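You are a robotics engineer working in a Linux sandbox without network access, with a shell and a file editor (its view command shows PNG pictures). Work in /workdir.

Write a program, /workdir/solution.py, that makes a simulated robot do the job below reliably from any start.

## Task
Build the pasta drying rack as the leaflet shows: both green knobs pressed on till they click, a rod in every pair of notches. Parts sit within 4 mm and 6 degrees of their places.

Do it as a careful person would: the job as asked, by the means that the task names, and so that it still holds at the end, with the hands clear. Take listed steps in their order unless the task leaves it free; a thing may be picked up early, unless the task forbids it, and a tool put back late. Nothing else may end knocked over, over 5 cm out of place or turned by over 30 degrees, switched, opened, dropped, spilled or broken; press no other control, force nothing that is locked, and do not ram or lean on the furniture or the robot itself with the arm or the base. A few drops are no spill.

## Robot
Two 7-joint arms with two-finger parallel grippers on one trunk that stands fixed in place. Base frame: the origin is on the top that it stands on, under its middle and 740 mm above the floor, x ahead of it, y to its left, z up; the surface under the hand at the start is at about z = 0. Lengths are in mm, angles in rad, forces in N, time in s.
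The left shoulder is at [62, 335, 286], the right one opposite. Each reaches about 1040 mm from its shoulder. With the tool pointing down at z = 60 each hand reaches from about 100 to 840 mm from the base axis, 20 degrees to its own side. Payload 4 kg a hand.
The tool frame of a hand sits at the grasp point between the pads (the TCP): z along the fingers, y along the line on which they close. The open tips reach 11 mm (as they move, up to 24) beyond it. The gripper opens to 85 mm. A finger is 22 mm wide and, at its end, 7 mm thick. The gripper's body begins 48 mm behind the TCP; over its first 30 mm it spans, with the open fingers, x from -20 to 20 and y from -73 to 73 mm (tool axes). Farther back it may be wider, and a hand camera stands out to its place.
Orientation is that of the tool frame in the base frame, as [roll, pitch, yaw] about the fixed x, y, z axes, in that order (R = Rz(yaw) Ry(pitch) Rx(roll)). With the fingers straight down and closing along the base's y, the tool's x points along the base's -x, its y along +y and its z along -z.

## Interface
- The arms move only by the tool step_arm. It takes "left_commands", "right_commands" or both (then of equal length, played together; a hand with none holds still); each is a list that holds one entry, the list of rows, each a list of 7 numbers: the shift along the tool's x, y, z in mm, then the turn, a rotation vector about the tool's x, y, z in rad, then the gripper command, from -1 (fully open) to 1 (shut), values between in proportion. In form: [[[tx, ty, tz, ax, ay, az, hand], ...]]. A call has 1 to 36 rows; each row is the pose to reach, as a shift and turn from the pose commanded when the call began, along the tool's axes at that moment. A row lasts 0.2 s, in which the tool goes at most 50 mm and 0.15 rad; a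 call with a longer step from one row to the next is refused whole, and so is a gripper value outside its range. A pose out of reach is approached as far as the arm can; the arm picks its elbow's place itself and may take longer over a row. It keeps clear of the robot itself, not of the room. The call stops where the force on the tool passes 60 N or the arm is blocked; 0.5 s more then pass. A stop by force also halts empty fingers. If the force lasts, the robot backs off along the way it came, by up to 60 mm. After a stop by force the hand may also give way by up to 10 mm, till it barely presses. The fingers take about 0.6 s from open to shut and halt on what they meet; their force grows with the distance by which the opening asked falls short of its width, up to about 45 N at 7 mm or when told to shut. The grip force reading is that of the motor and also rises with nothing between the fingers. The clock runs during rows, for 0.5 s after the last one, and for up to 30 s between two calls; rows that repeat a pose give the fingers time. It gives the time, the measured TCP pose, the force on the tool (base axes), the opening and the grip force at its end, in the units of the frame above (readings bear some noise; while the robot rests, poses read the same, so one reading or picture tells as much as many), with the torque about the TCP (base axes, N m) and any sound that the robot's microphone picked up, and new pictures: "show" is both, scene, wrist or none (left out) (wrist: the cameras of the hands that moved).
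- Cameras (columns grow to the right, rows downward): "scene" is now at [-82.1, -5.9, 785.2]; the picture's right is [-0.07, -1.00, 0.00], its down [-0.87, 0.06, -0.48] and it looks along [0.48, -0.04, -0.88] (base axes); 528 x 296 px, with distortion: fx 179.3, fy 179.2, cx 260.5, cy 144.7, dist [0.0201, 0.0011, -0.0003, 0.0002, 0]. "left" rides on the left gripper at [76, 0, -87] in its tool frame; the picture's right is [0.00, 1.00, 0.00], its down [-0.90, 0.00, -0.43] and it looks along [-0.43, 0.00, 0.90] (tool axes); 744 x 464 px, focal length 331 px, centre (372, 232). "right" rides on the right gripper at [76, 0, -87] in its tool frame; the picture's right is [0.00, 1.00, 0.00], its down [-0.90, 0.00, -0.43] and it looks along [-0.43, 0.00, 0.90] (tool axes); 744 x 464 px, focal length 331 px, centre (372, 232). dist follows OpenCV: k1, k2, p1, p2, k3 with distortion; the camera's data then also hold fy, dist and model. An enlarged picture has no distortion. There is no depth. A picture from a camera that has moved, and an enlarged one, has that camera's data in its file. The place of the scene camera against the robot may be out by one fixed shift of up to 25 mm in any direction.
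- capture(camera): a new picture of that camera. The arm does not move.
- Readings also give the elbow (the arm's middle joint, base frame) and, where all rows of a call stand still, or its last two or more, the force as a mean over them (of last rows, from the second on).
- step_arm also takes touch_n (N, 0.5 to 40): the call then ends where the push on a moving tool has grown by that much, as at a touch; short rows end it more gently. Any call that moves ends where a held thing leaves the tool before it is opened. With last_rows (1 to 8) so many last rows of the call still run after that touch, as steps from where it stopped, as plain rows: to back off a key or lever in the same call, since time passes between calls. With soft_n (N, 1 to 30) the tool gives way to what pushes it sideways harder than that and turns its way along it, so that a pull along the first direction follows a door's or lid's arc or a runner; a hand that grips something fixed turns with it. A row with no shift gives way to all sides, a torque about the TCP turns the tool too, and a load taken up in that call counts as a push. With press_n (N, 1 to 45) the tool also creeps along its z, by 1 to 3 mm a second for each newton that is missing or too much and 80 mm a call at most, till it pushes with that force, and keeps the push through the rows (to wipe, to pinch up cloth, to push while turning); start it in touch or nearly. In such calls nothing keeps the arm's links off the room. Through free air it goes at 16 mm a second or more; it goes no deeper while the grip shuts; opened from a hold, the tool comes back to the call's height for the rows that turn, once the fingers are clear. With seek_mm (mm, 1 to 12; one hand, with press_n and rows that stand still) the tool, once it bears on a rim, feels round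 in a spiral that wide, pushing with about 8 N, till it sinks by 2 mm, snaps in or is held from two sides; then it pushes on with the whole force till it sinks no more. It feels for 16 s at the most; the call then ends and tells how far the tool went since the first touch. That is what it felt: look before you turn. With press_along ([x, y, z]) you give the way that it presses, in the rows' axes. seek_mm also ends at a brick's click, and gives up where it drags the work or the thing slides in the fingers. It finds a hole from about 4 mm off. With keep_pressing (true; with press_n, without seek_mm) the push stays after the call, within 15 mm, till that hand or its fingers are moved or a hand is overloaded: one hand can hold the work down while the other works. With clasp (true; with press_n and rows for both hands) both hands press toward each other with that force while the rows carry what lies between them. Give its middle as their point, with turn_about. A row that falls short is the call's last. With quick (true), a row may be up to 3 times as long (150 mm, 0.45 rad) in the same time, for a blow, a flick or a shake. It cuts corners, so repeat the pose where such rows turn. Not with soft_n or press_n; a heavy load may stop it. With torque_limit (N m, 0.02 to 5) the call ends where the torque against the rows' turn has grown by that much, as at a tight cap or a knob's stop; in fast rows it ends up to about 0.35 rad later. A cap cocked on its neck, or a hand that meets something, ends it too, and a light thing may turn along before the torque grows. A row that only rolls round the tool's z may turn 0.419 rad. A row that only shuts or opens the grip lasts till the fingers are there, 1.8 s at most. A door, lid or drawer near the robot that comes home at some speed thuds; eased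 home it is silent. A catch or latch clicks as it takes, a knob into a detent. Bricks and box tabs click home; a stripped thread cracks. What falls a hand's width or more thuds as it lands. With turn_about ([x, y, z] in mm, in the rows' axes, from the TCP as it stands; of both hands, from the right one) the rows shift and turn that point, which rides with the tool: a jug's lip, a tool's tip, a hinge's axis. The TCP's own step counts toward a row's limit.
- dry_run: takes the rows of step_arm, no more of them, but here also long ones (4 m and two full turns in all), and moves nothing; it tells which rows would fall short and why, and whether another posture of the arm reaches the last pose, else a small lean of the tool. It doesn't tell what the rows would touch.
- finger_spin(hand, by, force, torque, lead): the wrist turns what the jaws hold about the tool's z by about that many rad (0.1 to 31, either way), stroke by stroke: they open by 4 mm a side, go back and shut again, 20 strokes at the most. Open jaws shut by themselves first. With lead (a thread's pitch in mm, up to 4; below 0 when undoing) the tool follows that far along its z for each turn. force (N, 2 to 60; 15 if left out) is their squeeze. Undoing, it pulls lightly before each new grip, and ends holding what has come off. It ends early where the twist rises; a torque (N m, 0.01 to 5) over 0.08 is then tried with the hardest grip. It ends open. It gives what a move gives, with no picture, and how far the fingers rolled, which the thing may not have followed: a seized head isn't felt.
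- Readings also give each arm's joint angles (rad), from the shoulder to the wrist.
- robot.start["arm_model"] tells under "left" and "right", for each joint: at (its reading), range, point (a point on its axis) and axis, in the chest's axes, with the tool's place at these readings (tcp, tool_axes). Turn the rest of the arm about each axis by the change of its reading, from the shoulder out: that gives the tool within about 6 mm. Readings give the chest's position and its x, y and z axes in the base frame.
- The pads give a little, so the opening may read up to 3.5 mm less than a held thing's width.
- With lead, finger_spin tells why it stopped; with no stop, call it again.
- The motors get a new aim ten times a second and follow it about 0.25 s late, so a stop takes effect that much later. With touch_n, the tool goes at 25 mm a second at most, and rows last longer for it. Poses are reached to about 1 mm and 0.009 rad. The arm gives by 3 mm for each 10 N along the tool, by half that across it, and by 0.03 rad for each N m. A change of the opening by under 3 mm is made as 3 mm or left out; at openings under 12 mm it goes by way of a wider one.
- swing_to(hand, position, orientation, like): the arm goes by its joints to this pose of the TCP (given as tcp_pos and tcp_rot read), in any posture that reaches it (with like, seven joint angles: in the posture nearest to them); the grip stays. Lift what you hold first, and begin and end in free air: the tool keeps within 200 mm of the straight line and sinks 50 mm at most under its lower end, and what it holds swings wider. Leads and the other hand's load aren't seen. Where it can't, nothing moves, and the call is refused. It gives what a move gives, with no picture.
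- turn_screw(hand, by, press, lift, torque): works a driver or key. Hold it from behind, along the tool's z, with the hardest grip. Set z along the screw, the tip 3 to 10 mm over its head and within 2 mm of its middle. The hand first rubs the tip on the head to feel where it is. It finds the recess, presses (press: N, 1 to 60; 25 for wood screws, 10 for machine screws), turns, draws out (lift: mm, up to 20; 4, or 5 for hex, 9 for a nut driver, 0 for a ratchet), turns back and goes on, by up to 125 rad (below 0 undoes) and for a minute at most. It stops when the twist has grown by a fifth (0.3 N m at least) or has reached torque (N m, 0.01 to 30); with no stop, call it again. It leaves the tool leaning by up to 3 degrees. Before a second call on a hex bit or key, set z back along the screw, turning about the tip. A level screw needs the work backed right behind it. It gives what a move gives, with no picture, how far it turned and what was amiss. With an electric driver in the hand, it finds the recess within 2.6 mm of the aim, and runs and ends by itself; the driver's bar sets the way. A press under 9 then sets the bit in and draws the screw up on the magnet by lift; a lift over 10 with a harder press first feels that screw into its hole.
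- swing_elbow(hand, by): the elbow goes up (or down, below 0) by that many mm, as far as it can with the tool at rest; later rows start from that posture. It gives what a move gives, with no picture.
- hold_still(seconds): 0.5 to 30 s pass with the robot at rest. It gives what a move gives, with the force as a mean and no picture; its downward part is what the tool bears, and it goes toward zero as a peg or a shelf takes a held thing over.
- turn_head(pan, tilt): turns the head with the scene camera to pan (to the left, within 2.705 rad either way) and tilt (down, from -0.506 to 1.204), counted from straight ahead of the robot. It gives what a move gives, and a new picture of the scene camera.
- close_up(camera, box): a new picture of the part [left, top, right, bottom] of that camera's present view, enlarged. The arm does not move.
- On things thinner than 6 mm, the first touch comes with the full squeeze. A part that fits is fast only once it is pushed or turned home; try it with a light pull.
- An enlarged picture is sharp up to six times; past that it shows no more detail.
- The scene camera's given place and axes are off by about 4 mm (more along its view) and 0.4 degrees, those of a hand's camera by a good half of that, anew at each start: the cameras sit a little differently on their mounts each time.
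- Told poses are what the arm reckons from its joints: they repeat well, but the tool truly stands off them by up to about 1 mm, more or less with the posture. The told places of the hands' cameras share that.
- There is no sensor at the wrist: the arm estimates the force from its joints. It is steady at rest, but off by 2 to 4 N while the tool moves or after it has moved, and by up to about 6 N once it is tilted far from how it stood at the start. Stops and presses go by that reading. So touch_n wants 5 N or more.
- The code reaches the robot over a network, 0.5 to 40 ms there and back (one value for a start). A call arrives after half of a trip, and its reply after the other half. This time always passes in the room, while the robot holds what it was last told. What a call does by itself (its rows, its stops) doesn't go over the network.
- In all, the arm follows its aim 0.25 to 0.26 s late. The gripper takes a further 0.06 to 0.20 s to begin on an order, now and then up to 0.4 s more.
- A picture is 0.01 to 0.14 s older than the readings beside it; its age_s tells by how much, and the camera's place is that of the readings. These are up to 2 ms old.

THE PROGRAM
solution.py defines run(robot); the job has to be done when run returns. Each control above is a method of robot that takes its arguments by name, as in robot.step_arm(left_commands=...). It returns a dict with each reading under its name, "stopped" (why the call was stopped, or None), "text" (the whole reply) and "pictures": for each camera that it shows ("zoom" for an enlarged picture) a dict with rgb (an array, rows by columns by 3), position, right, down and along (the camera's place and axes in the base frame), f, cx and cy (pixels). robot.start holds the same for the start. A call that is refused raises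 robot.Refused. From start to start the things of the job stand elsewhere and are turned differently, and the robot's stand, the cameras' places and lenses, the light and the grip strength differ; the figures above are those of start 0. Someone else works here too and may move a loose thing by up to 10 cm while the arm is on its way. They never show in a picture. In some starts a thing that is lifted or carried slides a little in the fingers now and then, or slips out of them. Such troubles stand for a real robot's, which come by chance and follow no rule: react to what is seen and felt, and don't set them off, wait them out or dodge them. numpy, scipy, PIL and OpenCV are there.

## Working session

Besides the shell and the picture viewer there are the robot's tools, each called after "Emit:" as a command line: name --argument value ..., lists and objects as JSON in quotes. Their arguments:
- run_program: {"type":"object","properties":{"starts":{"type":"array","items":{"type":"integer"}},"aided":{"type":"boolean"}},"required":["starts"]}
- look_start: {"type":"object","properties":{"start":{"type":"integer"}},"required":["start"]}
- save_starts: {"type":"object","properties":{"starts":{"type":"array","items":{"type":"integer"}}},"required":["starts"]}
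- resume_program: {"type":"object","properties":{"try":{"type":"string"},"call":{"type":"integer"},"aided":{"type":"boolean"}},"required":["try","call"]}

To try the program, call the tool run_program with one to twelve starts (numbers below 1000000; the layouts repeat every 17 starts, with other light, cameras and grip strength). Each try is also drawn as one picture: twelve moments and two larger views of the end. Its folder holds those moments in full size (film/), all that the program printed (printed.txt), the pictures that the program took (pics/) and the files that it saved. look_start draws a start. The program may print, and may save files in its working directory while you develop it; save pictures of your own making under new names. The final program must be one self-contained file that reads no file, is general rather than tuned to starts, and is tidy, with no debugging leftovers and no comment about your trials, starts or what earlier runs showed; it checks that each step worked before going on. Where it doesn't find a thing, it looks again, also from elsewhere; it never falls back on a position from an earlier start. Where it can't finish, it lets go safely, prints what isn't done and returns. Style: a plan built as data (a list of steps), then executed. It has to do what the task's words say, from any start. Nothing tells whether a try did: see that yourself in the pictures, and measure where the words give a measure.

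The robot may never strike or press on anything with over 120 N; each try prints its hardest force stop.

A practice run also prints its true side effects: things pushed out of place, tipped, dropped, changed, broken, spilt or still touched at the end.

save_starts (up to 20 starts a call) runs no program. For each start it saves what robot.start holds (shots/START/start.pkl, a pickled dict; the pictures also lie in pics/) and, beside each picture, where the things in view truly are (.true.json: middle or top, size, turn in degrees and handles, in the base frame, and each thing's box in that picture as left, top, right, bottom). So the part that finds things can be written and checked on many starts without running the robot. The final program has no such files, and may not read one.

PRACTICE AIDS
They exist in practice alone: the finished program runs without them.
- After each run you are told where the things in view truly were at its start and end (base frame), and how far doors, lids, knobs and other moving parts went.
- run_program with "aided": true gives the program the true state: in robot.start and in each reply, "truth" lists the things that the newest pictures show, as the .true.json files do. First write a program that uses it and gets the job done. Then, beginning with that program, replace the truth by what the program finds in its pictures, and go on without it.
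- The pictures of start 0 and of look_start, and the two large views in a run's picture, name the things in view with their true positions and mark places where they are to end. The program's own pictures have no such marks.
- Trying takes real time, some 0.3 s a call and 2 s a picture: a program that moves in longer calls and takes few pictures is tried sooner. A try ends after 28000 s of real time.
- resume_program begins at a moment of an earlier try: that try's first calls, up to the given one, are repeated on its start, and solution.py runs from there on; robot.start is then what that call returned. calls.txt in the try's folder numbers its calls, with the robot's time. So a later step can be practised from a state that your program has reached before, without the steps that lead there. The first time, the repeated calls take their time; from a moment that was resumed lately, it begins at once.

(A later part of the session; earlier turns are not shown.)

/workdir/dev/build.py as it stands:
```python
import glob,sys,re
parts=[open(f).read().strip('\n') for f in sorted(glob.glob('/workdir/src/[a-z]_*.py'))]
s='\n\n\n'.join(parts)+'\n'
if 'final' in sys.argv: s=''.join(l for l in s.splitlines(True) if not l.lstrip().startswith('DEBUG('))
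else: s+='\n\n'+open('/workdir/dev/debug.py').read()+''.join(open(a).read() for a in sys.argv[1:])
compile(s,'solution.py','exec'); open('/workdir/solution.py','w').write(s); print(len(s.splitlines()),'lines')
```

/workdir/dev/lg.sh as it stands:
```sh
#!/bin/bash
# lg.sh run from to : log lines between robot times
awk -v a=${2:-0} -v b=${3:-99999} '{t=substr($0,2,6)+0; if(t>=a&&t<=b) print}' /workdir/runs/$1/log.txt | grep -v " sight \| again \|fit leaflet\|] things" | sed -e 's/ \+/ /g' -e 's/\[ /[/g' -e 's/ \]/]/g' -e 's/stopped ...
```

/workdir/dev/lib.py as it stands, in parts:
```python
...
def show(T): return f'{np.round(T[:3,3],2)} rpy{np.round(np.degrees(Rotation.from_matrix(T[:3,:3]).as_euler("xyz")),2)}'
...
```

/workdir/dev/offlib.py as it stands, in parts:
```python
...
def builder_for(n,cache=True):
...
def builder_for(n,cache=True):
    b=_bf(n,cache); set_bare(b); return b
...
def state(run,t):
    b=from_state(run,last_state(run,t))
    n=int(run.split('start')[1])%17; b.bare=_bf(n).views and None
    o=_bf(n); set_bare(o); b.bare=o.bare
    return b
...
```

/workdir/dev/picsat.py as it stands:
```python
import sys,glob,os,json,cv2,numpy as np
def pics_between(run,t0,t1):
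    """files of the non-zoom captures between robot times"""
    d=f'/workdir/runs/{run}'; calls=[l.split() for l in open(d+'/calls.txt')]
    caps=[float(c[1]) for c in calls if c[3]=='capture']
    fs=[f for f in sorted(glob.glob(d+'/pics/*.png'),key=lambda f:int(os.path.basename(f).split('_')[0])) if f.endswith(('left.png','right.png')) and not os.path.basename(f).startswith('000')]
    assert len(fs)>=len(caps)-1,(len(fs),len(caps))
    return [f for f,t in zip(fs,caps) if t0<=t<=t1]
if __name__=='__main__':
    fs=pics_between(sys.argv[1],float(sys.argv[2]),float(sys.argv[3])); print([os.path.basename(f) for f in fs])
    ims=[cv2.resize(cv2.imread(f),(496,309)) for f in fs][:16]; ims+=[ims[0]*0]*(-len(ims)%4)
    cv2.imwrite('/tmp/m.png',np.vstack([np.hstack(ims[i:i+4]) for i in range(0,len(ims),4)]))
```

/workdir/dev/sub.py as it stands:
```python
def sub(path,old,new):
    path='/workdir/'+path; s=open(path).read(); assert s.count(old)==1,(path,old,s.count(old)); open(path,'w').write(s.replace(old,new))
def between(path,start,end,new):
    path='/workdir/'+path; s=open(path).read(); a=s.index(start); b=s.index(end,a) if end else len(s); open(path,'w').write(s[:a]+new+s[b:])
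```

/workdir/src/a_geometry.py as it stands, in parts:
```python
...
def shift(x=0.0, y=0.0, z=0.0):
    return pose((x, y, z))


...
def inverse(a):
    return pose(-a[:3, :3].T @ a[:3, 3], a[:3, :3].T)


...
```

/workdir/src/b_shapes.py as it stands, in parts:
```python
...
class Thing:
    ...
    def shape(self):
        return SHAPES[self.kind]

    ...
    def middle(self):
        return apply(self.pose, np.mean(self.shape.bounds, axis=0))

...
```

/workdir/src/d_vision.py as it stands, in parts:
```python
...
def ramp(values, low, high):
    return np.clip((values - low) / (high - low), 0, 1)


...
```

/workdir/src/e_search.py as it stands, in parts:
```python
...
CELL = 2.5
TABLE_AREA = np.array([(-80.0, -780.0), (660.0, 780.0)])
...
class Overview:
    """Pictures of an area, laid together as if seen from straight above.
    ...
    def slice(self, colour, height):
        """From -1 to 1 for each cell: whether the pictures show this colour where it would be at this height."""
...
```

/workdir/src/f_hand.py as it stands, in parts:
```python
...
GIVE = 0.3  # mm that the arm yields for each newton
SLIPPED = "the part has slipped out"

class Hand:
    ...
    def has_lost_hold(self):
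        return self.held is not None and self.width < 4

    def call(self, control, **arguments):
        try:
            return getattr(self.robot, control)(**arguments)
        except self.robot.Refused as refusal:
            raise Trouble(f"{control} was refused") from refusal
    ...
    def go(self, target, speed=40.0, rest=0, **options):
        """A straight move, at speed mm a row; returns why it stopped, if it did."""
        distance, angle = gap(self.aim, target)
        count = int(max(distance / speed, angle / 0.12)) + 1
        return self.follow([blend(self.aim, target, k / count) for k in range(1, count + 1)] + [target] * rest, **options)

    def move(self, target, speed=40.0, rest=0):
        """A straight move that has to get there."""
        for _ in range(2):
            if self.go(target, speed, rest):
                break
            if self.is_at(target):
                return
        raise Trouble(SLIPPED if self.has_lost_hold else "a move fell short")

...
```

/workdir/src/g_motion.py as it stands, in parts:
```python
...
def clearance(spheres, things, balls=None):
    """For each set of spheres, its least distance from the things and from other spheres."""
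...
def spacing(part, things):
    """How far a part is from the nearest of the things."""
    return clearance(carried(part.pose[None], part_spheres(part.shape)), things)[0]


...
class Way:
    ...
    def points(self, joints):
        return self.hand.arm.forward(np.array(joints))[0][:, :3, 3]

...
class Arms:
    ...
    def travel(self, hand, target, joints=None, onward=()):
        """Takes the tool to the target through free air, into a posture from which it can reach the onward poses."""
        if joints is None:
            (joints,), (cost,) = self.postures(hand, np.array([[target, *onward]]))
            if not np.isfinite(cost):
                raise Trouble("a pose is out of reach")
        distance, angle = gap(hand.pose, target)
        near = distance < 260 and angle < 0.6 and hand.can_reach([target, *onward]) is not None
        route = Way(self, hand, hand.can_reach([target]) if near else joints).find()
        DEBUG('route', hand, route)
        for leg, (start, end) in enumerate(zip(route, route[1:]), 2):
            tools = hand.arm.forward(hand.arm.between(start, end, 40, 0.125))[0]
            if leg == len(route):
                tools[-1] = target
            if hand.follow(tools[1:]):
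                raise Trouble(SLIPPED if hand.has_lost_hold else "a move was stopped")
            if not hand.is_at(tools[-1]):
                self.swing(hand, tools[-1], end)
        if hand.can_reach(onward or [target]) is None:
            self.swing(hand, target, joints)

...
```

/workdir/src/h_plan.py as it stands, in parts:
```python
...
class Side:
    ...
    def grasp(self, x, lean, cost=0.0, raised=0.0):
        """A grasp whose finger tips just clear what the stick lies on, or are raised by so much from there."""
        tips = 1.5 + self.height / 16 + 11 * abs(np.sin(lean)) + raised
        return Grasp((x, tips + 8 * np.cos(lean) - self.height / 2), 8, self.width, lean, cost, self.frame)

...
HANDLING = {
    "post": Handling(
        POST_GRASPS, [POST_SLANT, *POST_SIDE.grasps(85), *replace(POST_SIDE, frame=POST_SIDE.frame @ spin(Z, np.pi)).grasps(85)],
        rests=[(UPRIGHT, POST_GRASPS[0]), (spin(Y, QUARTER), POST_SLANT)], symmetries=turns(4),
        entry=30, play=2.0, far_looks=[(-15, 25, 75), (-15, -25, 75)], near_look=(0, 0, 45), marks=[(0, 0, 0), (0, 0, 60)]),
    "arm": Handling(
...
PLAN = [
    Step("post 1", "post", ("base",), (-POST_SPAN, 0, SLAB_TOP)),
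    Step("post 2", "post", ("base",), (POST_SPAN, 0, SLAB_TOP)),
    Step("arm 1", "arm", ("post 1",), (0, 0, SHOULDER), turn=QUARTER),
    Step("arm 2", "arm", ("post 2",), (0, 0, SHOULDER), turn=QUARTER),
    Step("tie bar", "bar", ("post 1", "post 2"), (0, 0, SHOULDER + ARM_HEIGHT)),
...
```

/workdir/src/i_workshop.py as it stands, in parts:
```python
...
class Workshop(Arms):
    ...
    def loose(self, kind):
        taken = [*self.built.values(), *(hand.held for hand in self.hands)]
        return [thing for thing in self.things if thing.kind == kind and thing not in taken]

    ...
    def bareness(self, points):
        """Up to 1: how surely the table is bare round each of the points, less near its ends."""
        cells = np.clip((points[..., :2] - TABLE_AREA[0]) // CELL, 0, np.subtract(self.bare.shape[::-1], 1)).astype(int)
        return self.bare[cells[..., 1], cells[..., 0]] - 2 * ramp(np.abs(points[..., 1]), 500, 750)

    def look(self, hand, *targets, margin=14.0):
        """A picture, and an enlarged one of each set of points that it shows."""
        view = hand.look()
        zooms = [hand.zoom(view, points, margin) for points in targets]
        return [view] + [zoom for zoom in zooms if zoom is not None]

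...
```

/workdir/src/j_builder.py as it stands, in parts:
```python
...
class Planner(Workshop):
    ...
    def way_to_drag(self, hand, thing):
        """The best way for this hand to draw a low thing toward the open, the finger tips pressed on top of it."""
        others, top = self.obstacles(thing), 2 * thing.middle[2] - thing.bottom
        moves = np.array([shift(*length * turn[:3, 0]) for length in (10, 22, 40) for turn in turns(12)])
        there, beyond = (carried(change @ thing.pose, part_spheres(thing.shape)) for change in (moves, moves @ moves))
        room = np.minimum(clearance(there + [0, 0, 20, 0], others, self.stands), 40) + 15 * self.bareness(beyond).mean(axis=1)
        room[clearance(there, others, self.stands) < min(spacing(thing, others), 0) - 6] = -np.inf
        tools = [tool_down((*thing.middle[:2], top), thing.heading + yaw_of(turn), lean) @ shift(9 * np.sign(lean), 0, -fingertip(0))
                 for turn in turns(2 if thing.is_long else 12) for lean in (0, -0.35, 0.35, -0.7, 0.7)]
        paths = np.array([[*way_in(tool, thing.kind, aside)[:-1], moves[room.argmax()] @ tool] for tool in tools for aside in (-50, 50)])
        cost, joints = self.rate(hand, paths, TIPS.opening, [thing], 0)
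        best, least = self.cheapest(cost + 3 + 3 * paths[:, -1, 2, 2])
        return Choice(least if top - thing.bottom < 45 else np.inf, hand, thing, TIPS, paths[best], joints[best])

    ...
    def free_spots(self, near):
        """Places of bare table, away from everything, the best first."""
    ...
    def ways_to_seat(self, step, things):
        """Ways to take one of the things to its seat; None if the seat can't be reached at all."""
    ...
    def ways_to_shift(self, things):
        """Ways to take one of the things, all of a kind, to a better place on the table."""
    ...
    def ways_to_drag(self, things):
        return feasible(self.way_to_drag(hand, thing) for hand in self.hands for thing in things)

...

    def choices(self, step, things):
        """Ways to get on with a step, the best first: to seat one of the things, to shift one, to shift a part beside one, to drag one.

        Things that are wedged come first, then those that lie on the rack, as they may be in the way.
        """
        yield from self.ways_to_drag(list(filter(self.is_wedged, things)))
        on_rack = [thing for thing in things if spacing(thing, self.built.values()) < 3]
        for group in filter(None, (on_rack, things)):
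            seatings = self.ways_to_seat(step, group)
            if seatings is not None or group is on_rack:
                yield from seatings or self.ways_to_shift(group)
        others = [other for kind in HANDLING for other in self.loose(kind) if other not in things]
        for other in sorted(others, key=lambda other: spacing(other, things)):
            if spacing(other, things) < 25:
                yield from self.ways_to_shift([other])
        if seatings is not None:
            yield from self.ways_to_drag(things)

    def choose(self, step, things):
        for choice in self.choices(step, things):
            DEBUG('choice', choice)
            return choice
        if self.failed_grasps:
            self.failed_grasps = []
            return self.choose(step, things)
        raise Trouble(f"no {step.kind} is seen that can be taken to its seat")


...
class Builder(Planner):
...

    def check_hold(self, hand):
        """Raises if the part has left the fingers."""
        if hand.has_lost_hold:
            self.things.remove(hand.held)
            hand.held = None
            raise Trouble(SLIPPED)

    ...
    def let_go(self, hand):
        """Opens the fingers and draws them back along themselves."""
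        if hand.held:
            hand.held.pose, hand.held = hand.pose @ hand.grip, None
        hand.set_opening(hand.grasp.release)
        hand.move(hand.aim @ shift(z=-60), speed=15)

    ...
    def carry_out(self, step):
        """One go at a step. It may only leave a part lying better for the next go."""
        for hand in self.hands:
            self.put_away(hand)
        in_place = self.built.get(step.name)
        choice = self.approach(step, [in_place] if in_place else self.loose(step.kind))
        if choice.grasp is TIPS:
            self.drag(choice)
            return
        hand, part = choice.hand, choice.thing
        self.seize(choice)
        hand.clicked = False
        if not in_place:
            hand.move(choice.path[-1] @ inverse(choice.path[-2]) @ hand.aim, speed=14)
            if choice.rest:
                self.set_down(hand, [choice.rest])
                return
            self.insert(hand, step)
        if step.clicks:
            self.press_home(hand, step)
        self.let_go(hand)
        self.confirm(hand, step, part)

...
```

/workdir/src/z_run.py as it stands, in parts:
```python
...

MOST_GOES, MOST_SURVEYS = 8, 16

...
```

Emit:
resume_program --try "027_start103" --call 78

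```text
start 103: the program crashed; ended at 640 s after 250 calls; force stops 0; side effects: dr post0 on the floor; picture: runs/028_start103/film.png
truly, at the start (base frame, mm): marble rack base middle [345.0, -185.0, 26.0], turned -141.0 degrees; rack post middle [467.0, 224.0, 133.0], turned -89.0 degrees; notched arm middle [248.0, 127.0, 21.0], turned 1.0 degrees; rack post middle [468.0, 149.0, 133.0], turned -89.0 degrees; notched arm middle [313.0, 128.0, 21.0], turned 1.0 degrees; tie bar middle [370.0, 129.0, 14.0], turned -89.0 degrees; drying rod middle [183.0, -491.0, 26.0], turned 163.0 degrees; drying rod middle [221.0, -503.0, 26.0], turned 163.0 degrees; drying rod middle [259.0, -515.0, 26.0], turned 163.0 degrees; drying rod middle [298.0, -526.0, 26.0], turned 163.0 degrees; drying rod middle [336.0, -538.0, 26.0], turned 163.0 degrees; drying rod middle [374.0, -550.0, 26.0], turned 163.0 degrees; green knob middle [122.0, 36.0, 13.0], turned 58.0 degrees; green knob middle [410.0, 13.0, 21.0], turned 5.0 degrees; drying rack leaflet middle [630.0, -180.0, 133.0], turned -90.0 degrees; fresh pasta sheet middle [605.0, -540.0, 28.0], its own corners [[539.0, -445.0, 26.0], [539.0, -635.0, 27.0], [669.0, -632.0, 27.0], [669.0, -448.0, 27.0]], 100% lying open
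truly, at the end (base frame, mm): marble rack base middle [345.0, -185.0, 26.0], turned -141.0 degrees; notched arm middle [248.0, 127.0, 21.0], turned 1.0 degrees; rack post middle [264.0, -251.0, 147.0], turned 39.0 degrees; notched arm middle [313.0, 128.0, 21.0], turned 1.0 degrees; tie bar middle [370.0, 129.0, 14.0], turned -89.0 degrees; drying rod middle [183.0, -491.0, 26.0], turned 163.0 degrees; drying rod middle [221.0, -503.0, 26.0], turned 163.0 degrees; drying rod middle [259.0, -515.0, 26.0], turned 163.0 degrees; drying rod middle [298.0, -526.0, 26.0], turned 163.0 degrees; drying rod middle [336.0, -538.0, 26.0], turned 163.0 degrees; drying rod middle [374.0, -550.0, 26.0], turned 163.0 degrees; green knob middle [122.0, 36.0, 13.0], turned 58.0 degrees; green knob middle [403.0, 15.0, 21.0], turned 5.0 degrees; rod board middle [301.0, -528.0, 13.0], turned -107.0 degrees
Setback: a move fell short.
solution.py:2215: UserWarning: Gimbal lock detected. Setting third angle to zero since it is not possible to uniquely determine all angles.
  DEBUG('setdown', hand, place)
Traceback (most recent call last):
  File "solution.py", line 2384, in run
    try: _run(robot)
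         ~~~~^^^^^^^
  File "solution.py", line 2323, in run
    work(builder)
    ~~~~^^^^^^^^^
  File "solution.py", line 2312, in work
    builder.carry_out(step)
    ~~~~~~~~~~~~~~~~~^^^^^^
  File "solution.py", line 2411, in _carry1
    _carry0(b,step)
    ~~~~~~~^^^^^^^^
  File "solution.py", line 2241, in carry_out
    choice = self.approach(step, [in_place] if in_place else self.loose(step.kind))
  File "solution.py", line 2053, in approach
    choice = self.choose(step, things)
  File "solution.py", line 1992, in choose
    for choice in self.choices(step, things):
                  ~~~~~~~~~~~~^^^^^^^^^^^^^^
  File "solution.py", line 1988, in choices
    if seatings is not None:
       ^^^^^^^^
UnboundLocalError: cannot access local variable 'seatings' where it is not associated with a value
```

```bash
cd /workdir && bash dev/lg.sh 028_start103 0 3000 230 | grep -v "fit inspect" | head -70
```

```text
[228.9] STEP post 1 cpu 79
[228.9] choice left cost 0.1 thing [468. 225. 133.] grasp (0, 190) lean 0.0 tool [467.7 224.9 213.5] rpy[179.9 0. -90.1] setdown False q [0.28 0.16 0. 1.64 -0. 1.34 1.29]
[263.4] fit examine post [467.8 224.4 8.9] rpy[-0.1 -0.1 0.5] sup 0.98 fill 0.85 found 680 miss 106 len 448 #3 moved [0.4 -0.6 0.3] rpy[-0.1 -0.2 0.6]
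[270.4] fit held post (1) [467.5 224.5 8.1] rpy[0. 0.4 90.6] sup 0.89 fill 0.89 found 273 miss 37 len 211 #4 moved [-0.1 -0.2 -1.4] rpy[-0.2 0.1 0.] grip [0.3 -0.2 206.] rpy[179.8 -0.1 180.]
[272.1] reply left [467.9 225.5 275.5] rpy[179.9 -0.3 -89.4] w 8.2 F [2.7 0.4 -4.] ['stopped in row 5 (left hand): the held thing left the tool; the commanded pose is now the measured one']
[272.1] TROUBLE Trouble('a move fell short') ['_carry1:2411', 'carry_out:2249', 'move:1106']
[277.0] fit held post (2) [466.9 224.9 73.9] rpy[0. -0.1 90.7] sup 1.00 fill 0.97 found 419 miss 35 len 325 #5 moved [-0.1 0. -56.4] rpy[0. -0.5 0.1] grip [0.4 -0.4 262.4] rpy[179.8 0.4 179.8]
[280.0] reply left [342.1 363.8 327.2] rpy[-178.9 3.4 -45.6] w 0.0 F [1.1 1.1 -2.4] ['stopped in row 8 (left hand): the held thing left the tool; the commanded pose is now the measured one']
[281.0] reply right [130.8 -670.2 400.6] rpy[179.9 0.1 -34.3] w 24.2 F [0.1 -1.5 -1.3] ['heard: thud']
[416.3] STEP post 1 cpu 232
[416.3] choice right cost 1.9 thing [516. -141. 12.] grasp (0, 0) lean 0.0 tool [516.1 -140.7 48.] rpy[180. 0. 90.9] setdown False q [0.43 0.49 0. 1.74 -0. 0.91 1.15]
[460.4] fit examine post [513.6 -15.8 14.] rpy[178.1 89.6 89.] sup 0.99 fill 0.92 found 992 miss 47 len 843 #10 moved [-1.9 -0.6 -0.3] rpy[0. 0.3 0.]
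[468.9] STEP post 1 cpu 234
[468.9] choice left cost 11.8 thing [515. -162. 13.] grasp (0, np.float64(10.0)) lean 0 tool [515.1 -138. 39.3] rpy[-180. 0.4 -89.2] setdown True q [0.86 0.88 0. 1.02 0.01 1.25 0.69]
[477.6] route left [[131.0, 670.0, 400.0], [174.0, 604.0, 414.0], [465.0, -139.0, 144.0]]
[489.0] fit examine post [515.8 -38.1 13.5] rpy[6.2 89.8 -83.4] sup 0.98 fill 0.93 found 870 miss 135 len 817 #11 moved [0.5 2.1 0.3] rpy[0.5 -0.6 0.]
[489.0] choice right cost 2.1 thing [517. -163. 14.] grasp (0, 0) lean 0.0 tool [516.5 -162.7 50.3] rpy[180. 0. 90.4] setdown False q [0.39 0.48 0. 1.76 -0. 0.9 1.19]
[489.0] route left [[515.0, -139.0, 135.0], [467.0, -88.0, 220.0], [130.0, 670.0, 400.0]]
[507.6] fit examine post [515.6 -35.9 12.2] rpy[83.1 89.9 -6.5] sup 1.00 fill 0.92 found 1025 miss 30 len 856 #12 moved [1.2 -0.1 -2.2] rpy[-0.1 0.2 0.]
[511.7] reply right [516.5 -160.8 48.4] rpy[-179.9 0.2 90.5] w 12.9 F [-0.3 -1.3 1.5] ["touch
[516.5] STEP post 1 cpu 239
[516.5] choice right cost 2.2 thing [517. -201. 12.] grasp (0, 0) lean 0.0 tool [516.6 -200.5 48.3] rpy[180. 0. 90.5] setdown False q [0.3 0.45 0. 1.81 -0. 0.88 1.28]
[521.9] fit examine post [518.6 -74.3 12.9] rpy[161.1 89.9 70.8] sup 0.99 fill 0.92 found 964 miss 72 len 842 #13 moved [-0.6 3. -1.6] rpy[0.7 0.1 -0.]
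[530.8] STEP post 1 cpu 240
[530.8] choice right cost 2.3 thing [518. -239. 13.] grasp (0, 0) lean 0.0 tool [518.1 -238.9 48.8] rpy[180. 0. 89.8] setdown False q [0.22 0.44 0. 1.84 -0. 0.87 1.35]
[535.4] fit examine post [521.4 -113.4 12.6] rpy[168. 89.9 76.8] sup 0.99 fill 0.94 found 984 miss 55 len 845 #14 moved [0.3 2.8 -0.9] rpy[1. 0. -0.]
[545.4] reply right [518.3 -237.8 48.4] rpy[179.9 -0.3 -90.9] w 12.9 F [-0.6 -0.7 1.] ["touch
[549.9] STEP post 1 cpu 241
[549.9] choice right cost 12.0 thing [508. -257. 12.] grasp (-85, np.float64(2.652089717418237)) lean -0.4 tool [506.3 -323.7 29.5] rpy[-180. 23.1 -91.2] setdown True q [-0.38 0.54 0. 1.89 -0.48 0.92 -0.88]
[558.6] fit examine post [514.2 -131.2 11.7] rpy[-177.8 89.7 90.5] sup 0.99 fill 0.87 found 1024 miss 56 len 762 #15 moved [0.8 3.7 -1.4] rpy[0.4 0.1 -0.]
[558.6] choice right cost 17.2 thing [511. -256. 11.] grasp (-46.75000000000001, np.float64(10.0)) lean 0 tool [510. -278. 37.] rpy[180. 0.3 -91.6] setdown True q [0.09 0.62 0. 1.56 -0.01 0.97 -1.69]
[565.5] fit examine post [514. -132.2 12.4] rpy[-14.5 89.9 -106.2] sup 0.99 fill 0.91 found 1241 miss 25 len 991 #16 moved [-0.6 -0.1 1.1] rpy[0.1 -0.4 -0.]
[572.5] fit held post (1) [515.5 -132.1 12.8] rpy[108.4 89.9 16.8] sup 0.99 fill 0.95 found 329 miss 14 len 271 #17 moved [-0. -0.3 0.6] rpy[-0.3 -0. 0.1] grip [-145.7 0.3 26.5] rpy[-98.4 -89.9 -81.8]
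[574.2] route right [[511.0, -279.0, 101.0], [471.0, -246.0, 200.0], [207.0, 343.0, 98.0]]
[584.0] fit held post (1) [133.9 218.1 71.4] rpy[80.1 89.9 140.1] sup 1.00 fill 0.98 found 395 miss 9 len 338 #18 moved [0. 0.2 -0.] rpy[0.1 0.1 -0.] grip [-145.7 0.1 26.5] rpy[-60.6 -89.9 -119.6]
[584.0] setdown [133.6 217.4 12.] rpy[-60. 90. 0.]
[587.5] reply right [207. 343.2 39.3] rpy[179.9 0.1 59.9] w 24.2 F [-0.6 -2.2 0.4] ["touch
[590.3] STEP post 1 cpu 248
[590.3] choice left cost 4.6 thing [196. 325. 12.] grasp (-3, 180) lean -0.61 tool [230.6 385.3 24.7] rpy[-180. -55. -120.] setdown False q [-1.24 1.01 -0.54 1.73 0.17 1.44 2.68]
[590.3] route right [[206.0, 343.0, 99.0], [285.0, -535.0, 367.0], [130.0, -670.0, 400.0]]
[610.0] fit examine post [134.4 217.8 12.] rpy[28.2 90. 88.3] sup 0.99 fill 0.92 found 1107 miss 105 len 863 #19 moved [0. -0.5 0.8] rpy[-0.2 -0. 0.]
[617.0] fit held post (1) [134.7 218.6 12.] rpy[-12.5 89.7 47.5] sup 0.99 fill 0.95 found 353 miss 2 len 314 #20 moved [0. 1. -0.1] rpy[0.1 -0.2 -0.1] grip [101.8 1. 167.5] rpy[-179.9 -34.8 -179.9]
[618.7] route left [[233.0, 387.0, 87.0], [291.0, 101.0, 293.0], [285.0, -237.0, 292.0]]
[626.3] fit held post (1) [294.6 -244.9 95.2] rpy[-0.2 0.7 -50.6] sup 1.00 fill 0.98 found 498 miss 4 len 459 #21 moved [-0.3 -0. 0.] rpy[-0. 0.6 0.] grip [102.1 0.9 167.3] rpy[-179.9 -35.4 -179.9]
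[628.5] fit held post (1) [263.5 -248.6 68.5] rpy[0.1 0.6 -51.1] sup 0.96 fill 0.97 found 575 miss 43 len 576 #22 moved [-0.7 0. 1.1] rpy[0. 0.3 -0.1] grip [102. 0.9 166.1] rpy[-180. -35.7 -179.9]
[628.5] fit mate base [344.3 -184.5 0.3] rpy[0.1 -0.1 39.3] sup 0.94 fill 0.94 found 1390 miss 130 len 1318 #23 moved [-1.4 0. 0.6] rpy[0.1 -0.1 0.1]
[634.6] insert post 1 short 1.8 rel [0.2 0.1 1.8] rpy[0.6 -0.1 0.2] F [2.3 2.4 5.4]
[640.3] STEP post 2 cpu 250
[640.3] Traceback (most recent call last):
 File "solution.py", line 2384, in run
 try: _run(robot)
 ~~~~^^^^^^^
 File "solution.py", line 2323, in run
 work(builder)
 ~~~~^^^^^^^^^
 File "solution.py", line 2312, in work
 builder.carry_out(step)
 ~~~~~~~~~~~~~~~~~^^^^^^
 File "solution.py", line 2411, in _carry1
 _carry0(b,step)
 ~~~~~~~^^^^^^^^
 File "solution.py", line 2241, in carry_out
 choice = self.approach(step, [in_place] if in_place else self.loose(step.kind))
 File "solution.py", line 2053, in approach
 choice = self.choose(step, things)
 File "solution.py", line 1992, in choose
 for choice in self.choices(step, things):
 ~~~~~~~~~~~~^^^^^^^^^^^^^^
 File "solution.py", line 1988, in choices
 if seatings is not None:
```

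View /workdir/runs/028_start103/film.png

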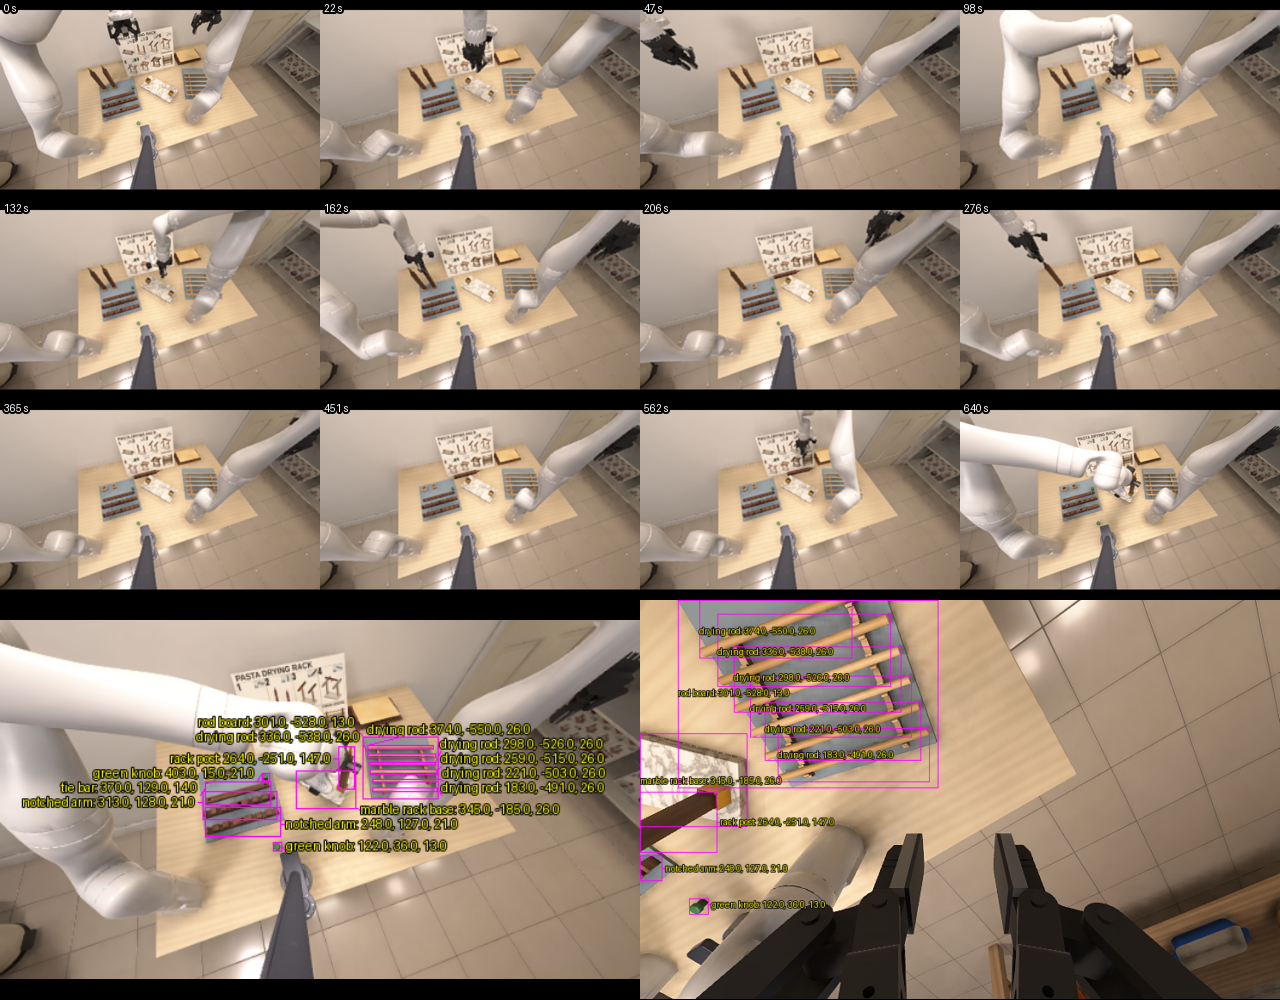

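```bash
cd /workdir && cat > /tmp/a.py <<'E'
__name__='x'
exec(open('/workdir/dev/offlib.py').read())
ims=[]
for n in range(17):
    b=builder_for(n); raw=Overview(b.views).slice('table',0)
    rows=np.flatnonzero((b.bare>0.5).sum(axis=1)>20); ends=TABLE_AREA[0,1]+CELL*rows[[0,-1]]
    print(n,ends,b.built['base'].middle.round(), [np.round(s).tolist() for s in b.free_spots(b.built['base'].middle)[:5]])
    im=np.dstack([(raw+1)*127,(b.bare+1)*127,(b.bare+1)*127]).clip(0,255).astype('u1'); im[rows[[0,-1]]]=(0,0,255)
    ims.append(cv2.resize(im[::-1],None,fx=0.6,fy=0.6))
ims.append(ims[0]*0)
cv2.imwrite('/tmp/m.png',np.vstack([np.hstack(ims[:9]),np.hstack(ims[9:])]))
E
python3 /tmp/a.py
```

```text
0 [-780.  605.] [307. -72.  26.] [[120.0, -105.0], [120.0, -175.0], [120.0, 105.0], [120.0, 175.0], [155.0, -35.0]]
1 [-780.  545.] [ 345. -185.   26.] [[120.0, -140.0], [435.0, -315.0], [155.0, -70.0], [120.0, 175.0], [435.0, 350.0]]
2 [-780.  675.] [323.  21.  26.] [[470.0, -490.0], [470.0, 0.0], [470.0, 70.0], [470.0, 140.0], [155.0, 35.0]]
3 [-780.   777.5] [347.  40.  26.] [[120.0, 140.0], [120.0, -70.0], [155.0, 210.0], [190.0, 140.0], [470.0, -490.0]]
4 [-780.   617.5] [344. -34.  26.] [[155.0, -35.0], [155.0, 35.0], [155.0, -105.0], [120.0, -175.0], [190.0, 105.0]]
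5 [-780.   777.5] [313.  38.  26.] [[120.0, 140.0], [120.0, -105.0], [435.0, -70.0], [190.0, 140.0], [120.0, 210.0]]
6 [-780.   777.5] [326.  46.  26.] [[120.0, 490.0], [155.0, 210.0], [470.0, -525.0], [155.0, -525.0], [155.0, 420.0]]
7 [-780.  630.] [306.  27.  26.] [[120.0, -140.0], [435.0, -140.0], [120.0, 175.0], [470.0, -490.0], [295.0, -105.0]]
8 [-780.   777.5] [350. -10.  26.] [[155.0, 140.0], [120.0, -70.0], [155.0, 210.0], [470.0, -490.0], [120.0, 35.0]]
9 [-780.   682.5] [289.   1.  26.] [[435.0, -490.0], [155.0, 490.0], [365.0, -490.0], [120.0, -490.0], [295.0, -490.0]]
10 [-780.  605.] [268. -75.  26.] [[295.0, 490.0], [120.0, -210.0], [365.0, 455.0], [435.0, 35.0], [470.0, 455.0]]
11 [-780.   777.5] [305. -83.  26.] [[120.0, -105.0], [120.0, -175.0], [120.0, 105.0], [365.0, 490.0], [435.0, 490.0]]
12 [-780.   687.5] [323. -30.  26.] [[120.0, 105.0], [120.0, 175.0], [190.0, 105.0], [260.0, 105.0], [120.0, -140.0]]
13 [-780.  640.] [350. -41.  26.] [[295.0, 490.0], [225.0, 490.0], [400.0, 490.0], [155.0, 455.0], [155.0, 525.0]]
14 [-780.  595.] [ 315. -139.   26.] [[400.0, 35.0], [330.0, 35.0], [260.0, 35.0], [225.0, 455.0], [365.0, 490.0]]
15 [-780.  670.] [322.   6.  26.] [[190.0, 140.0], [120.0, -140.0], [435.0, -105.0], [260.0, 140.0], [120.0, 210.0]]
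16 [-780.   777.5] [294. 246.  26.] [[470.0, -280.0], [400.0, -315.0], [295.0, -315.0], [225.0, -315.0], [470.0, -350.0]]
```

View /tmp/m.png

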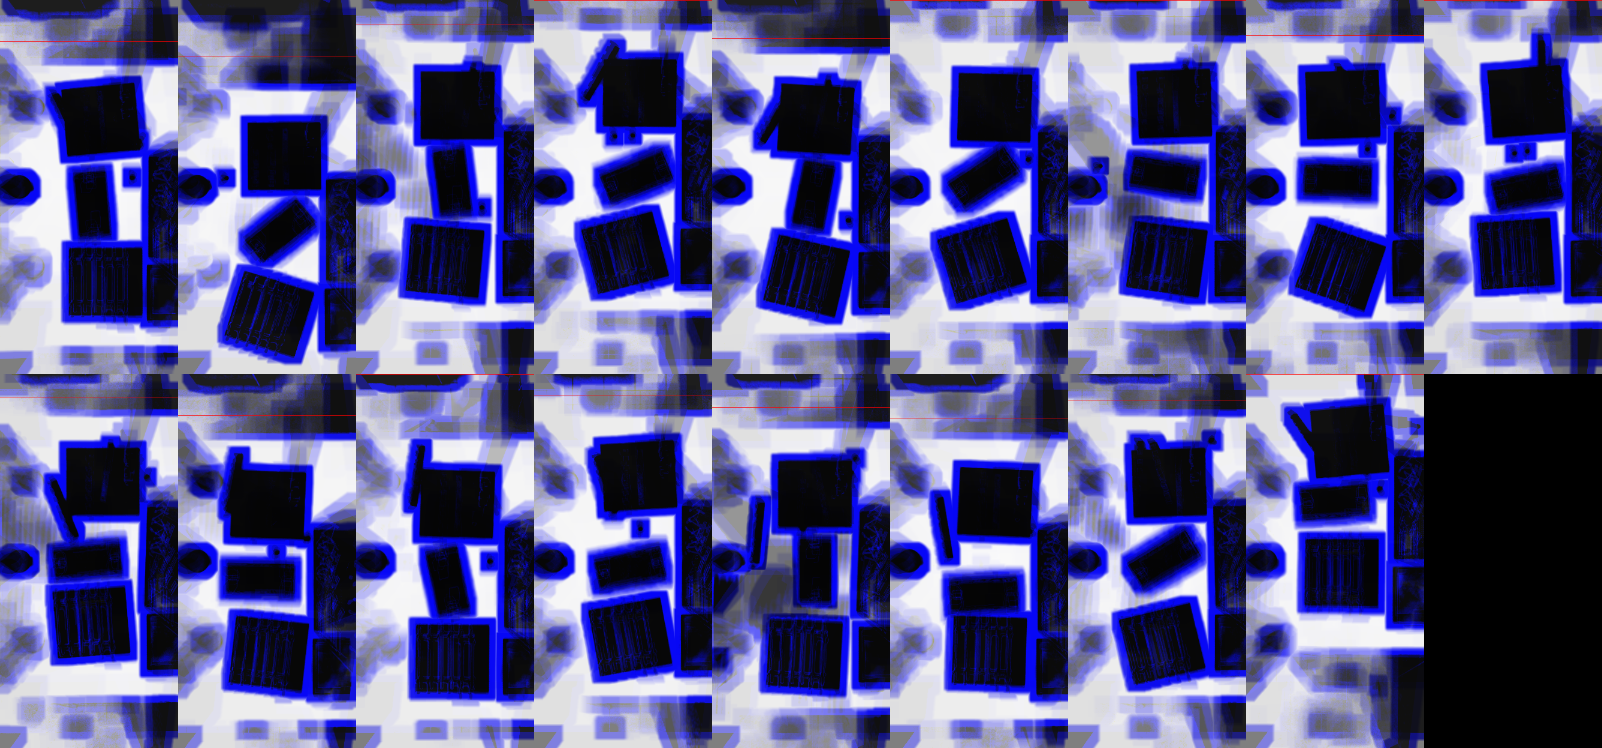

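```bash
cd /workdir && cat > /tmp/e.py <<'E'
exec(open('/workdir/dev/sub.py').read())
between('src/i_workshop.py','        """Up to 1: how surely','    def look(','''        """Up to 1: how surely the table is bare round each of the points, less far aside of the base, where the table may end."""
        cells = np.clip((points[..., :2] - TABLE_AREA[0]) // CELL, 0, np.subtract(self.bare.shape[::-1], 1)).astype(int)
        aside = np.abs(points[..., 1] - self.built["base"].middle[1])
        return self.bare[cells[..., 1], cells[..., 0]] - 2 * ramp(aside, 430, 680)

''')
sub('src/j_builder.py','''        room = np.minimum(clearance(there + [0, 0, 20, 0], others, self.stands), 40) + 15 * self.bareness(beyond).mean(axis=1)
''','''        room = np.minimum(clearance(there[:, :, None] + [0, 0, 20, 0], others, self.stands), 40) + 15 * self.bareness(beyond)
        room = room.mean(axis=1)
''')
between('src/j_builder.py','    def choices(self','    def choose(self','''    def choices(self, step, things):
        """Ways to get on with a step, the best first: to seat one of the things, to shift one or a part beside it, to drag one.

        Things that are wedged come first, then those that lie on the rack, as they may be in the way.
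        """
        yield from self.ways_to_drag(list(filter(self.is_wedged, things)))
        on_rack, seatings = [thing for thing in things if spacing(thing, self.built.values()) < 3], None
        for group in filter(None, (on_rack, things)):
            seatings = self.ways_to_seat(step, group)
            if seatings is not None or group is on_rack:
                yield from seatings or self.ways_to_shift(group)
        others = [other for kind in HANDLING for other in self.loose(kind) if other not in things]
        for other in sorted(others, key=lambda other: spacing(other, things)):
            if spacing(other, things) < 25:
                yield from self.ways_to_shift([other])
        if seatings is not None:
            yield from self.ways_to_drag(things)

''')
sub('src/j_builder.py','''            hand.move(choice.path[-1] @ inverse(choice.path[-2]) @ hand.aim, speed=14)
''','''            self.lift(hand)
''')
sub('src/j_builder.py','''    def check_hold(self''','''    def lift(self, hand):
        """Lifts the part straight up. If it slips down till the fingers have only a thin end of it, it is put back."""
        start = hand.aim
        try:
            hand.move(shift(z=HANDLING[hand.held.kind].lift) @ start, speed=14)
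        except Trouble:
            if not hand.has_lost_hold:
                hand.go(start, touch_n=6)
                self.let_go(hand)
            raise

    def check_hold(self''')
sub('src/f_hand.py','''        return self.held is not None and self.width < 4
''','''        return self.held is not None and self.width < 4

    @property
    def has_slipped(self):
        return self.held is not None and self.width < self.grasp.width - 5
''')
sub('src/f_hand.py','SLIPPED if self.has_lost_hold else','SLIPPED if self.has_slipped else')
sub('src/g_motion.py','SLIPPED if hand.has_lost_hold else','SLIPPED if hand.has_slipped else')
sub('src/f_hand.py','"the part has slipped out"','"the part has slipped"')
sub('src/z_run.py','MOST_GOES, MOST_SURVEYS = 8, 16','MOST_GOES, MOST_SURVEYS = 10, 16')
E
python3 /tmp/e.py && python3 dev/build.py && cat > /tmp/a.py <<'E'
__name__='x'
exec(open('/workdir/dev/offlib.py').read())
import time
for run,t,k in (('027_start102',1060,6),('027_start104',638,6),('027_start103',487,0),('027_start107',1584,12)):
    b=state(run,t); step=PLAN[k]; things=b.loose(step.kind); t0=time.time()
    print(run,t,[t.middle.round() for t in things])
    for c in b.ways_to_drag(things): print('   drag',c.hand.name,round(c.cost,1),show(c.path[-2]),(c.path[-1]-c.path[-2])[:3,3].round())
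E
python3 /tmp/a.py; grep -h -A6 "w 1[12]\.[09] .*left the tool" runs/02[0-3]*/log.txt | cut -c1-200
```

```text
2404 lines
027_start102 1060 [array([515.,  -0.,  11.])]
   drag left 0.8 [514.82  -0.06  46.69] rpy[180.     0.    62.85] [-35. -20.   0.]
   drag right 0.8 [514.82  -0.06  46.69] rpy[180.     0.    62.85] [-35. -20.   0.]
027_start104 638 [array([335.,  82.,  36.])]
   drag right 4.3 [343.02  80.79  73.03] rpy[180.    40.11  -7.02] [40.  0.  0.]
   drag left 4.5 [343.02  80.79  73.03] rpy[180.    40.11  -7.02] [40.  0.  0.]
027_start103 487 [array([ 516., -141.,   12.])]
   drag right 2.5 [ 516.38 -141.09   49.47] rpy[180.    20.05  90.85] [-11. -19.   0.]
   drag left 2.6 [ 516.38 -141.09   49.47] rpy[180.   -20.05 -89.15] [-11. -19.   0.]
027_start107 1584 [array([  65., -221.,    8.])]
   drag left 3.4 [  64.87 -221.05   39.46] rpy[180.    20.05  14.87] [ 0. 22.  0.]
[ 196.8]    reply left [466.7 225.1 254.6] rpy[179.6   0.  -89.5] w 11.9 F [-2.   0.2 -2.2] ['stopped in row 4 (left hand): the held thing left the tool; the commanded pose is now the measured one']
[ 196.8] TROUBLE Trouble('a move fell short') ['carry_out:1935', 'move:1010']
[ 203.9]   fit held post (2) [433.7 350.   22.3] rpy[ 0.1  0.  60.2] sup 0.99 fill 0.97 found 455 miss 13 len 368 #11 moved [ -0.1   0.5 -38.2] rpy[ 0.1 -0.2 -0.1] spread [0.13 0.04 0.15] grip [  0.4 
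[ 203.9]   setdown [435. 350.   0.] rpy[ 0.  0. 60.]
[ 207.1]    reply left [435.4 350.5 243.1] rpy[ 179.5   -0.1 -120. ] w 11.9 F [-0.7  0.1 -0.3] ["stopped in row 1 (left hand): the force on the tool changed by as much as was asked; the commanded pose
[ 270.4]   fit base again [ 344.7 -184.1   -0.2] rpy[ 0.   0.  39.3] sup 0.91 fill 0.80 found 7260 miss 784 len 6386 
[ 270.4]   fit leaflet [ 533.4 -179.1    4.4] rpy[ 60.3   0.  -90. ] sup 0.84 fill 0.92 found 5387 miss 818 len 6166 
--
[ 170.6]    reply left [440.9 310.8 263.1] rpy[179.9  -0.4 -84.7] w 11.9 F [ 0.7 -0.6 -1.6] ['stopped in row 5 (left hand): the held thing left the tool; the commanded pose is now the measured one']
[ 170.6] TROUBLE Trouble('a move fell short') ['_carry_out:2106', 'carry_out:1961', 'move:1016']
[ 174.7]    route left [[440.0, 311.0, 324.0], [424.0, 177.0, 357.0], [121.0, -105.0, 266.0]]
[ 181.3]   fit held post (2) [ 119.6 -105.4   26.3] rpy[ 0.2  0.  60.2] sup 0.95 fill 0.87 found 419 miss 30 len 362 #5 moved [  0.1   1.1 -33.8] rpy[0.3 0.  0.1] spread [0.14 0.04 0.18] grip [ -0.4  
[ 181.3]   setdown [ 120. -105.    0.] rpy[ 0.  0. 60.]
[ 185.4]    reply left [ 120.5 -105.4  239.9] rpy[ 179.5    0.  -119.9] w 11.9 F [-0.9 -1.6 -0.2] ["stopped in row 1 (left hand): the force on the tool changed by as much as was asked; the commanded p
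[ 241.1]   fit base again [305.4 -71.9  -0.3] rpy[ 0.  0. 95.] sup 0.90 fill 0.76 found 6953 miss 706 len 6091 
--
[ 197.6]    reply left [443.5 459.2 260.5] rpy[-180.     0.1  -85.3] w 12.0 F [-0.4  0.3 -0.3] ['stopped in row 5 (left hand): the held thing left the tool; the commanded pose is now the measured one'
[ 197.6] TROUBLE Trouble('a move fell short') ['carry_out:2120', 'move:1089']
[ 205.3]   fit held post (2) [434.3 176.6  26.7] rpy[ 0.1 -0.3 89.7] sup 0.98 fill 0.97 found 432 miss 14 len 359 #11 moved [  0.5   0.6 -33.7] rpy[ 0.1 -0.2 -0.1] spread [0.13 0.04 0.16] grip [  0.3 
[ 205.3]   setdown [435. 175.   0.] rpy[ 0.  0. 90.]
[ 209.0]    reply left [435.7 175.5 236.8] rpy[-180.    -0.1  -90.3] w 12.0 F [-1.5  0.6  1.2] ["stopped in row 1 (left hand): the force on the tool changed by as much as was asked; the commanded pose
[ 286.5]   fit base again [351.5  -8.    0.2] rpy[ 0.1 -0.  12. ] sup 0.86 fill 0.75 found 10550 miss 1797 len 10196 
[ 286.5]   fit leaflet [535.1  19.8   1.2] rpy[ 61.   -0.2 -90. ] sup 0.80 fill 0.97 found 5543 miss 1541 len 6760 
```

```bash
cd /workdir && python3 dev/resume.py 027_start103 171 6 "arm 1"
```

```text
2429 lines
call ['78', '171.7', 's', 'step_arm'] state time 171.7
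```

Emit:
resume_program --try "027_start103" --call 78

```text
start 103: the program ran to its end; ended at 376 s after 130 calls; force stops 0; side effects: none; picture: runs/029_start103/film.png
truly, at the start (base frame, mm): marble rack base middle [345.0, -185.0, 26.0], turned -141.0 degrees; rack post middle [467.0, 224.0, 133.0], turned -89.0 degrees; notched arm middle [248.0, 127.0, 21.0], turned 1.0 degrees; rack post middle [468.0, 149.0, 133.0], turned -89.0 degrees; notched arm middle [313.0, 128.0, 21.0], turned 1.0 degrees; tie bar middle [370.0, 129.0, 14.0], turned -89.0 degrees; drying rod middle [183.0, -491.0, 26.0], turned 163.0 degrees; drying rod middle [221.0, -503.0, 26.0], turned 163.0 degrees; drying rod middle [259.0, -515.0, 26.0], turned 163.0 degrees; drying rod middle [298.0, -526.0, 26.0], turned 163.0 degrees; drying rod middle [336.0, -538.0, 26.0], turned 163.0 degrees; drying rod middle [374.0, -550.0, 26.0], turned 163.0 degrees; green knob middle [122.0, 36.0, 13.0], turned 58.0 degrees; green knob middle [410.0, 13.0, 21.0], turned 5.0 degrees; drying rack leaflet middle [630.0, -180.0, 133.0], turned -90.0 degrees; fresh pasta sheet middle [605.0, -540.0, 28.0], its own corners [[539.0, -445.0, 26.0], [539.0, -635.0, 27.0], [669.0, -632.0, 27.0], [669.0, -448.0, 27.0]], 100% lying open
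truly, at the end (base frame, mm): marble rack base middle [345.0, -185.0, 26.0], turned -141.0 degrees; rack post middle [264.0, -251.0, 147.0], turned -141.0 degrees; notched arm middle [248.0, 127.0, 21.0], turned 1.0 degrees; rack post middle [427.0, -118.0, 147.0], turned 39.0 degrees; notched arm middle [313.0, 128.0, 21.0], turned 1.0 degrees; tie bar middle [370.0, 129.0, 14.0], turned -89.0 degrees; drying rod middle [183.0, -491.0, 26.0], turned 163.0 degrees; drying rod middle [221.0, -503.0, 26.0], turned 163.0 degrees; drying rod middle [259.0, -515.0, 26.0], turned 163.0 degrees; drying rod middle [298.0, -526.0, 26.0], turned 163.0 degrees; drying rod middle [336.0, -538.0, 26.0], turned 163.0 degrees; drying rod middle [374.0, -550.0, 26.0], turned 163.0 degrees; green knob middle [122.0, 36.0, 13.0], turned 58.0 degrees; green knob middle [403.0, 15.0, 21.0], turned 5.0 degrees; drying rack leaflet middle [630.0, -180.0, 133.0], turned -90.0 degrees; post board middle [363.0, 129.0, 13.0], turned -89.0 degrees
solution.py:2232: UserWarning: Gimbal lock detected. Setting third angle to zero since it is not possible to uniquely determine all angles.
  DEBUG('setdown', hand, place)
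cut off
```

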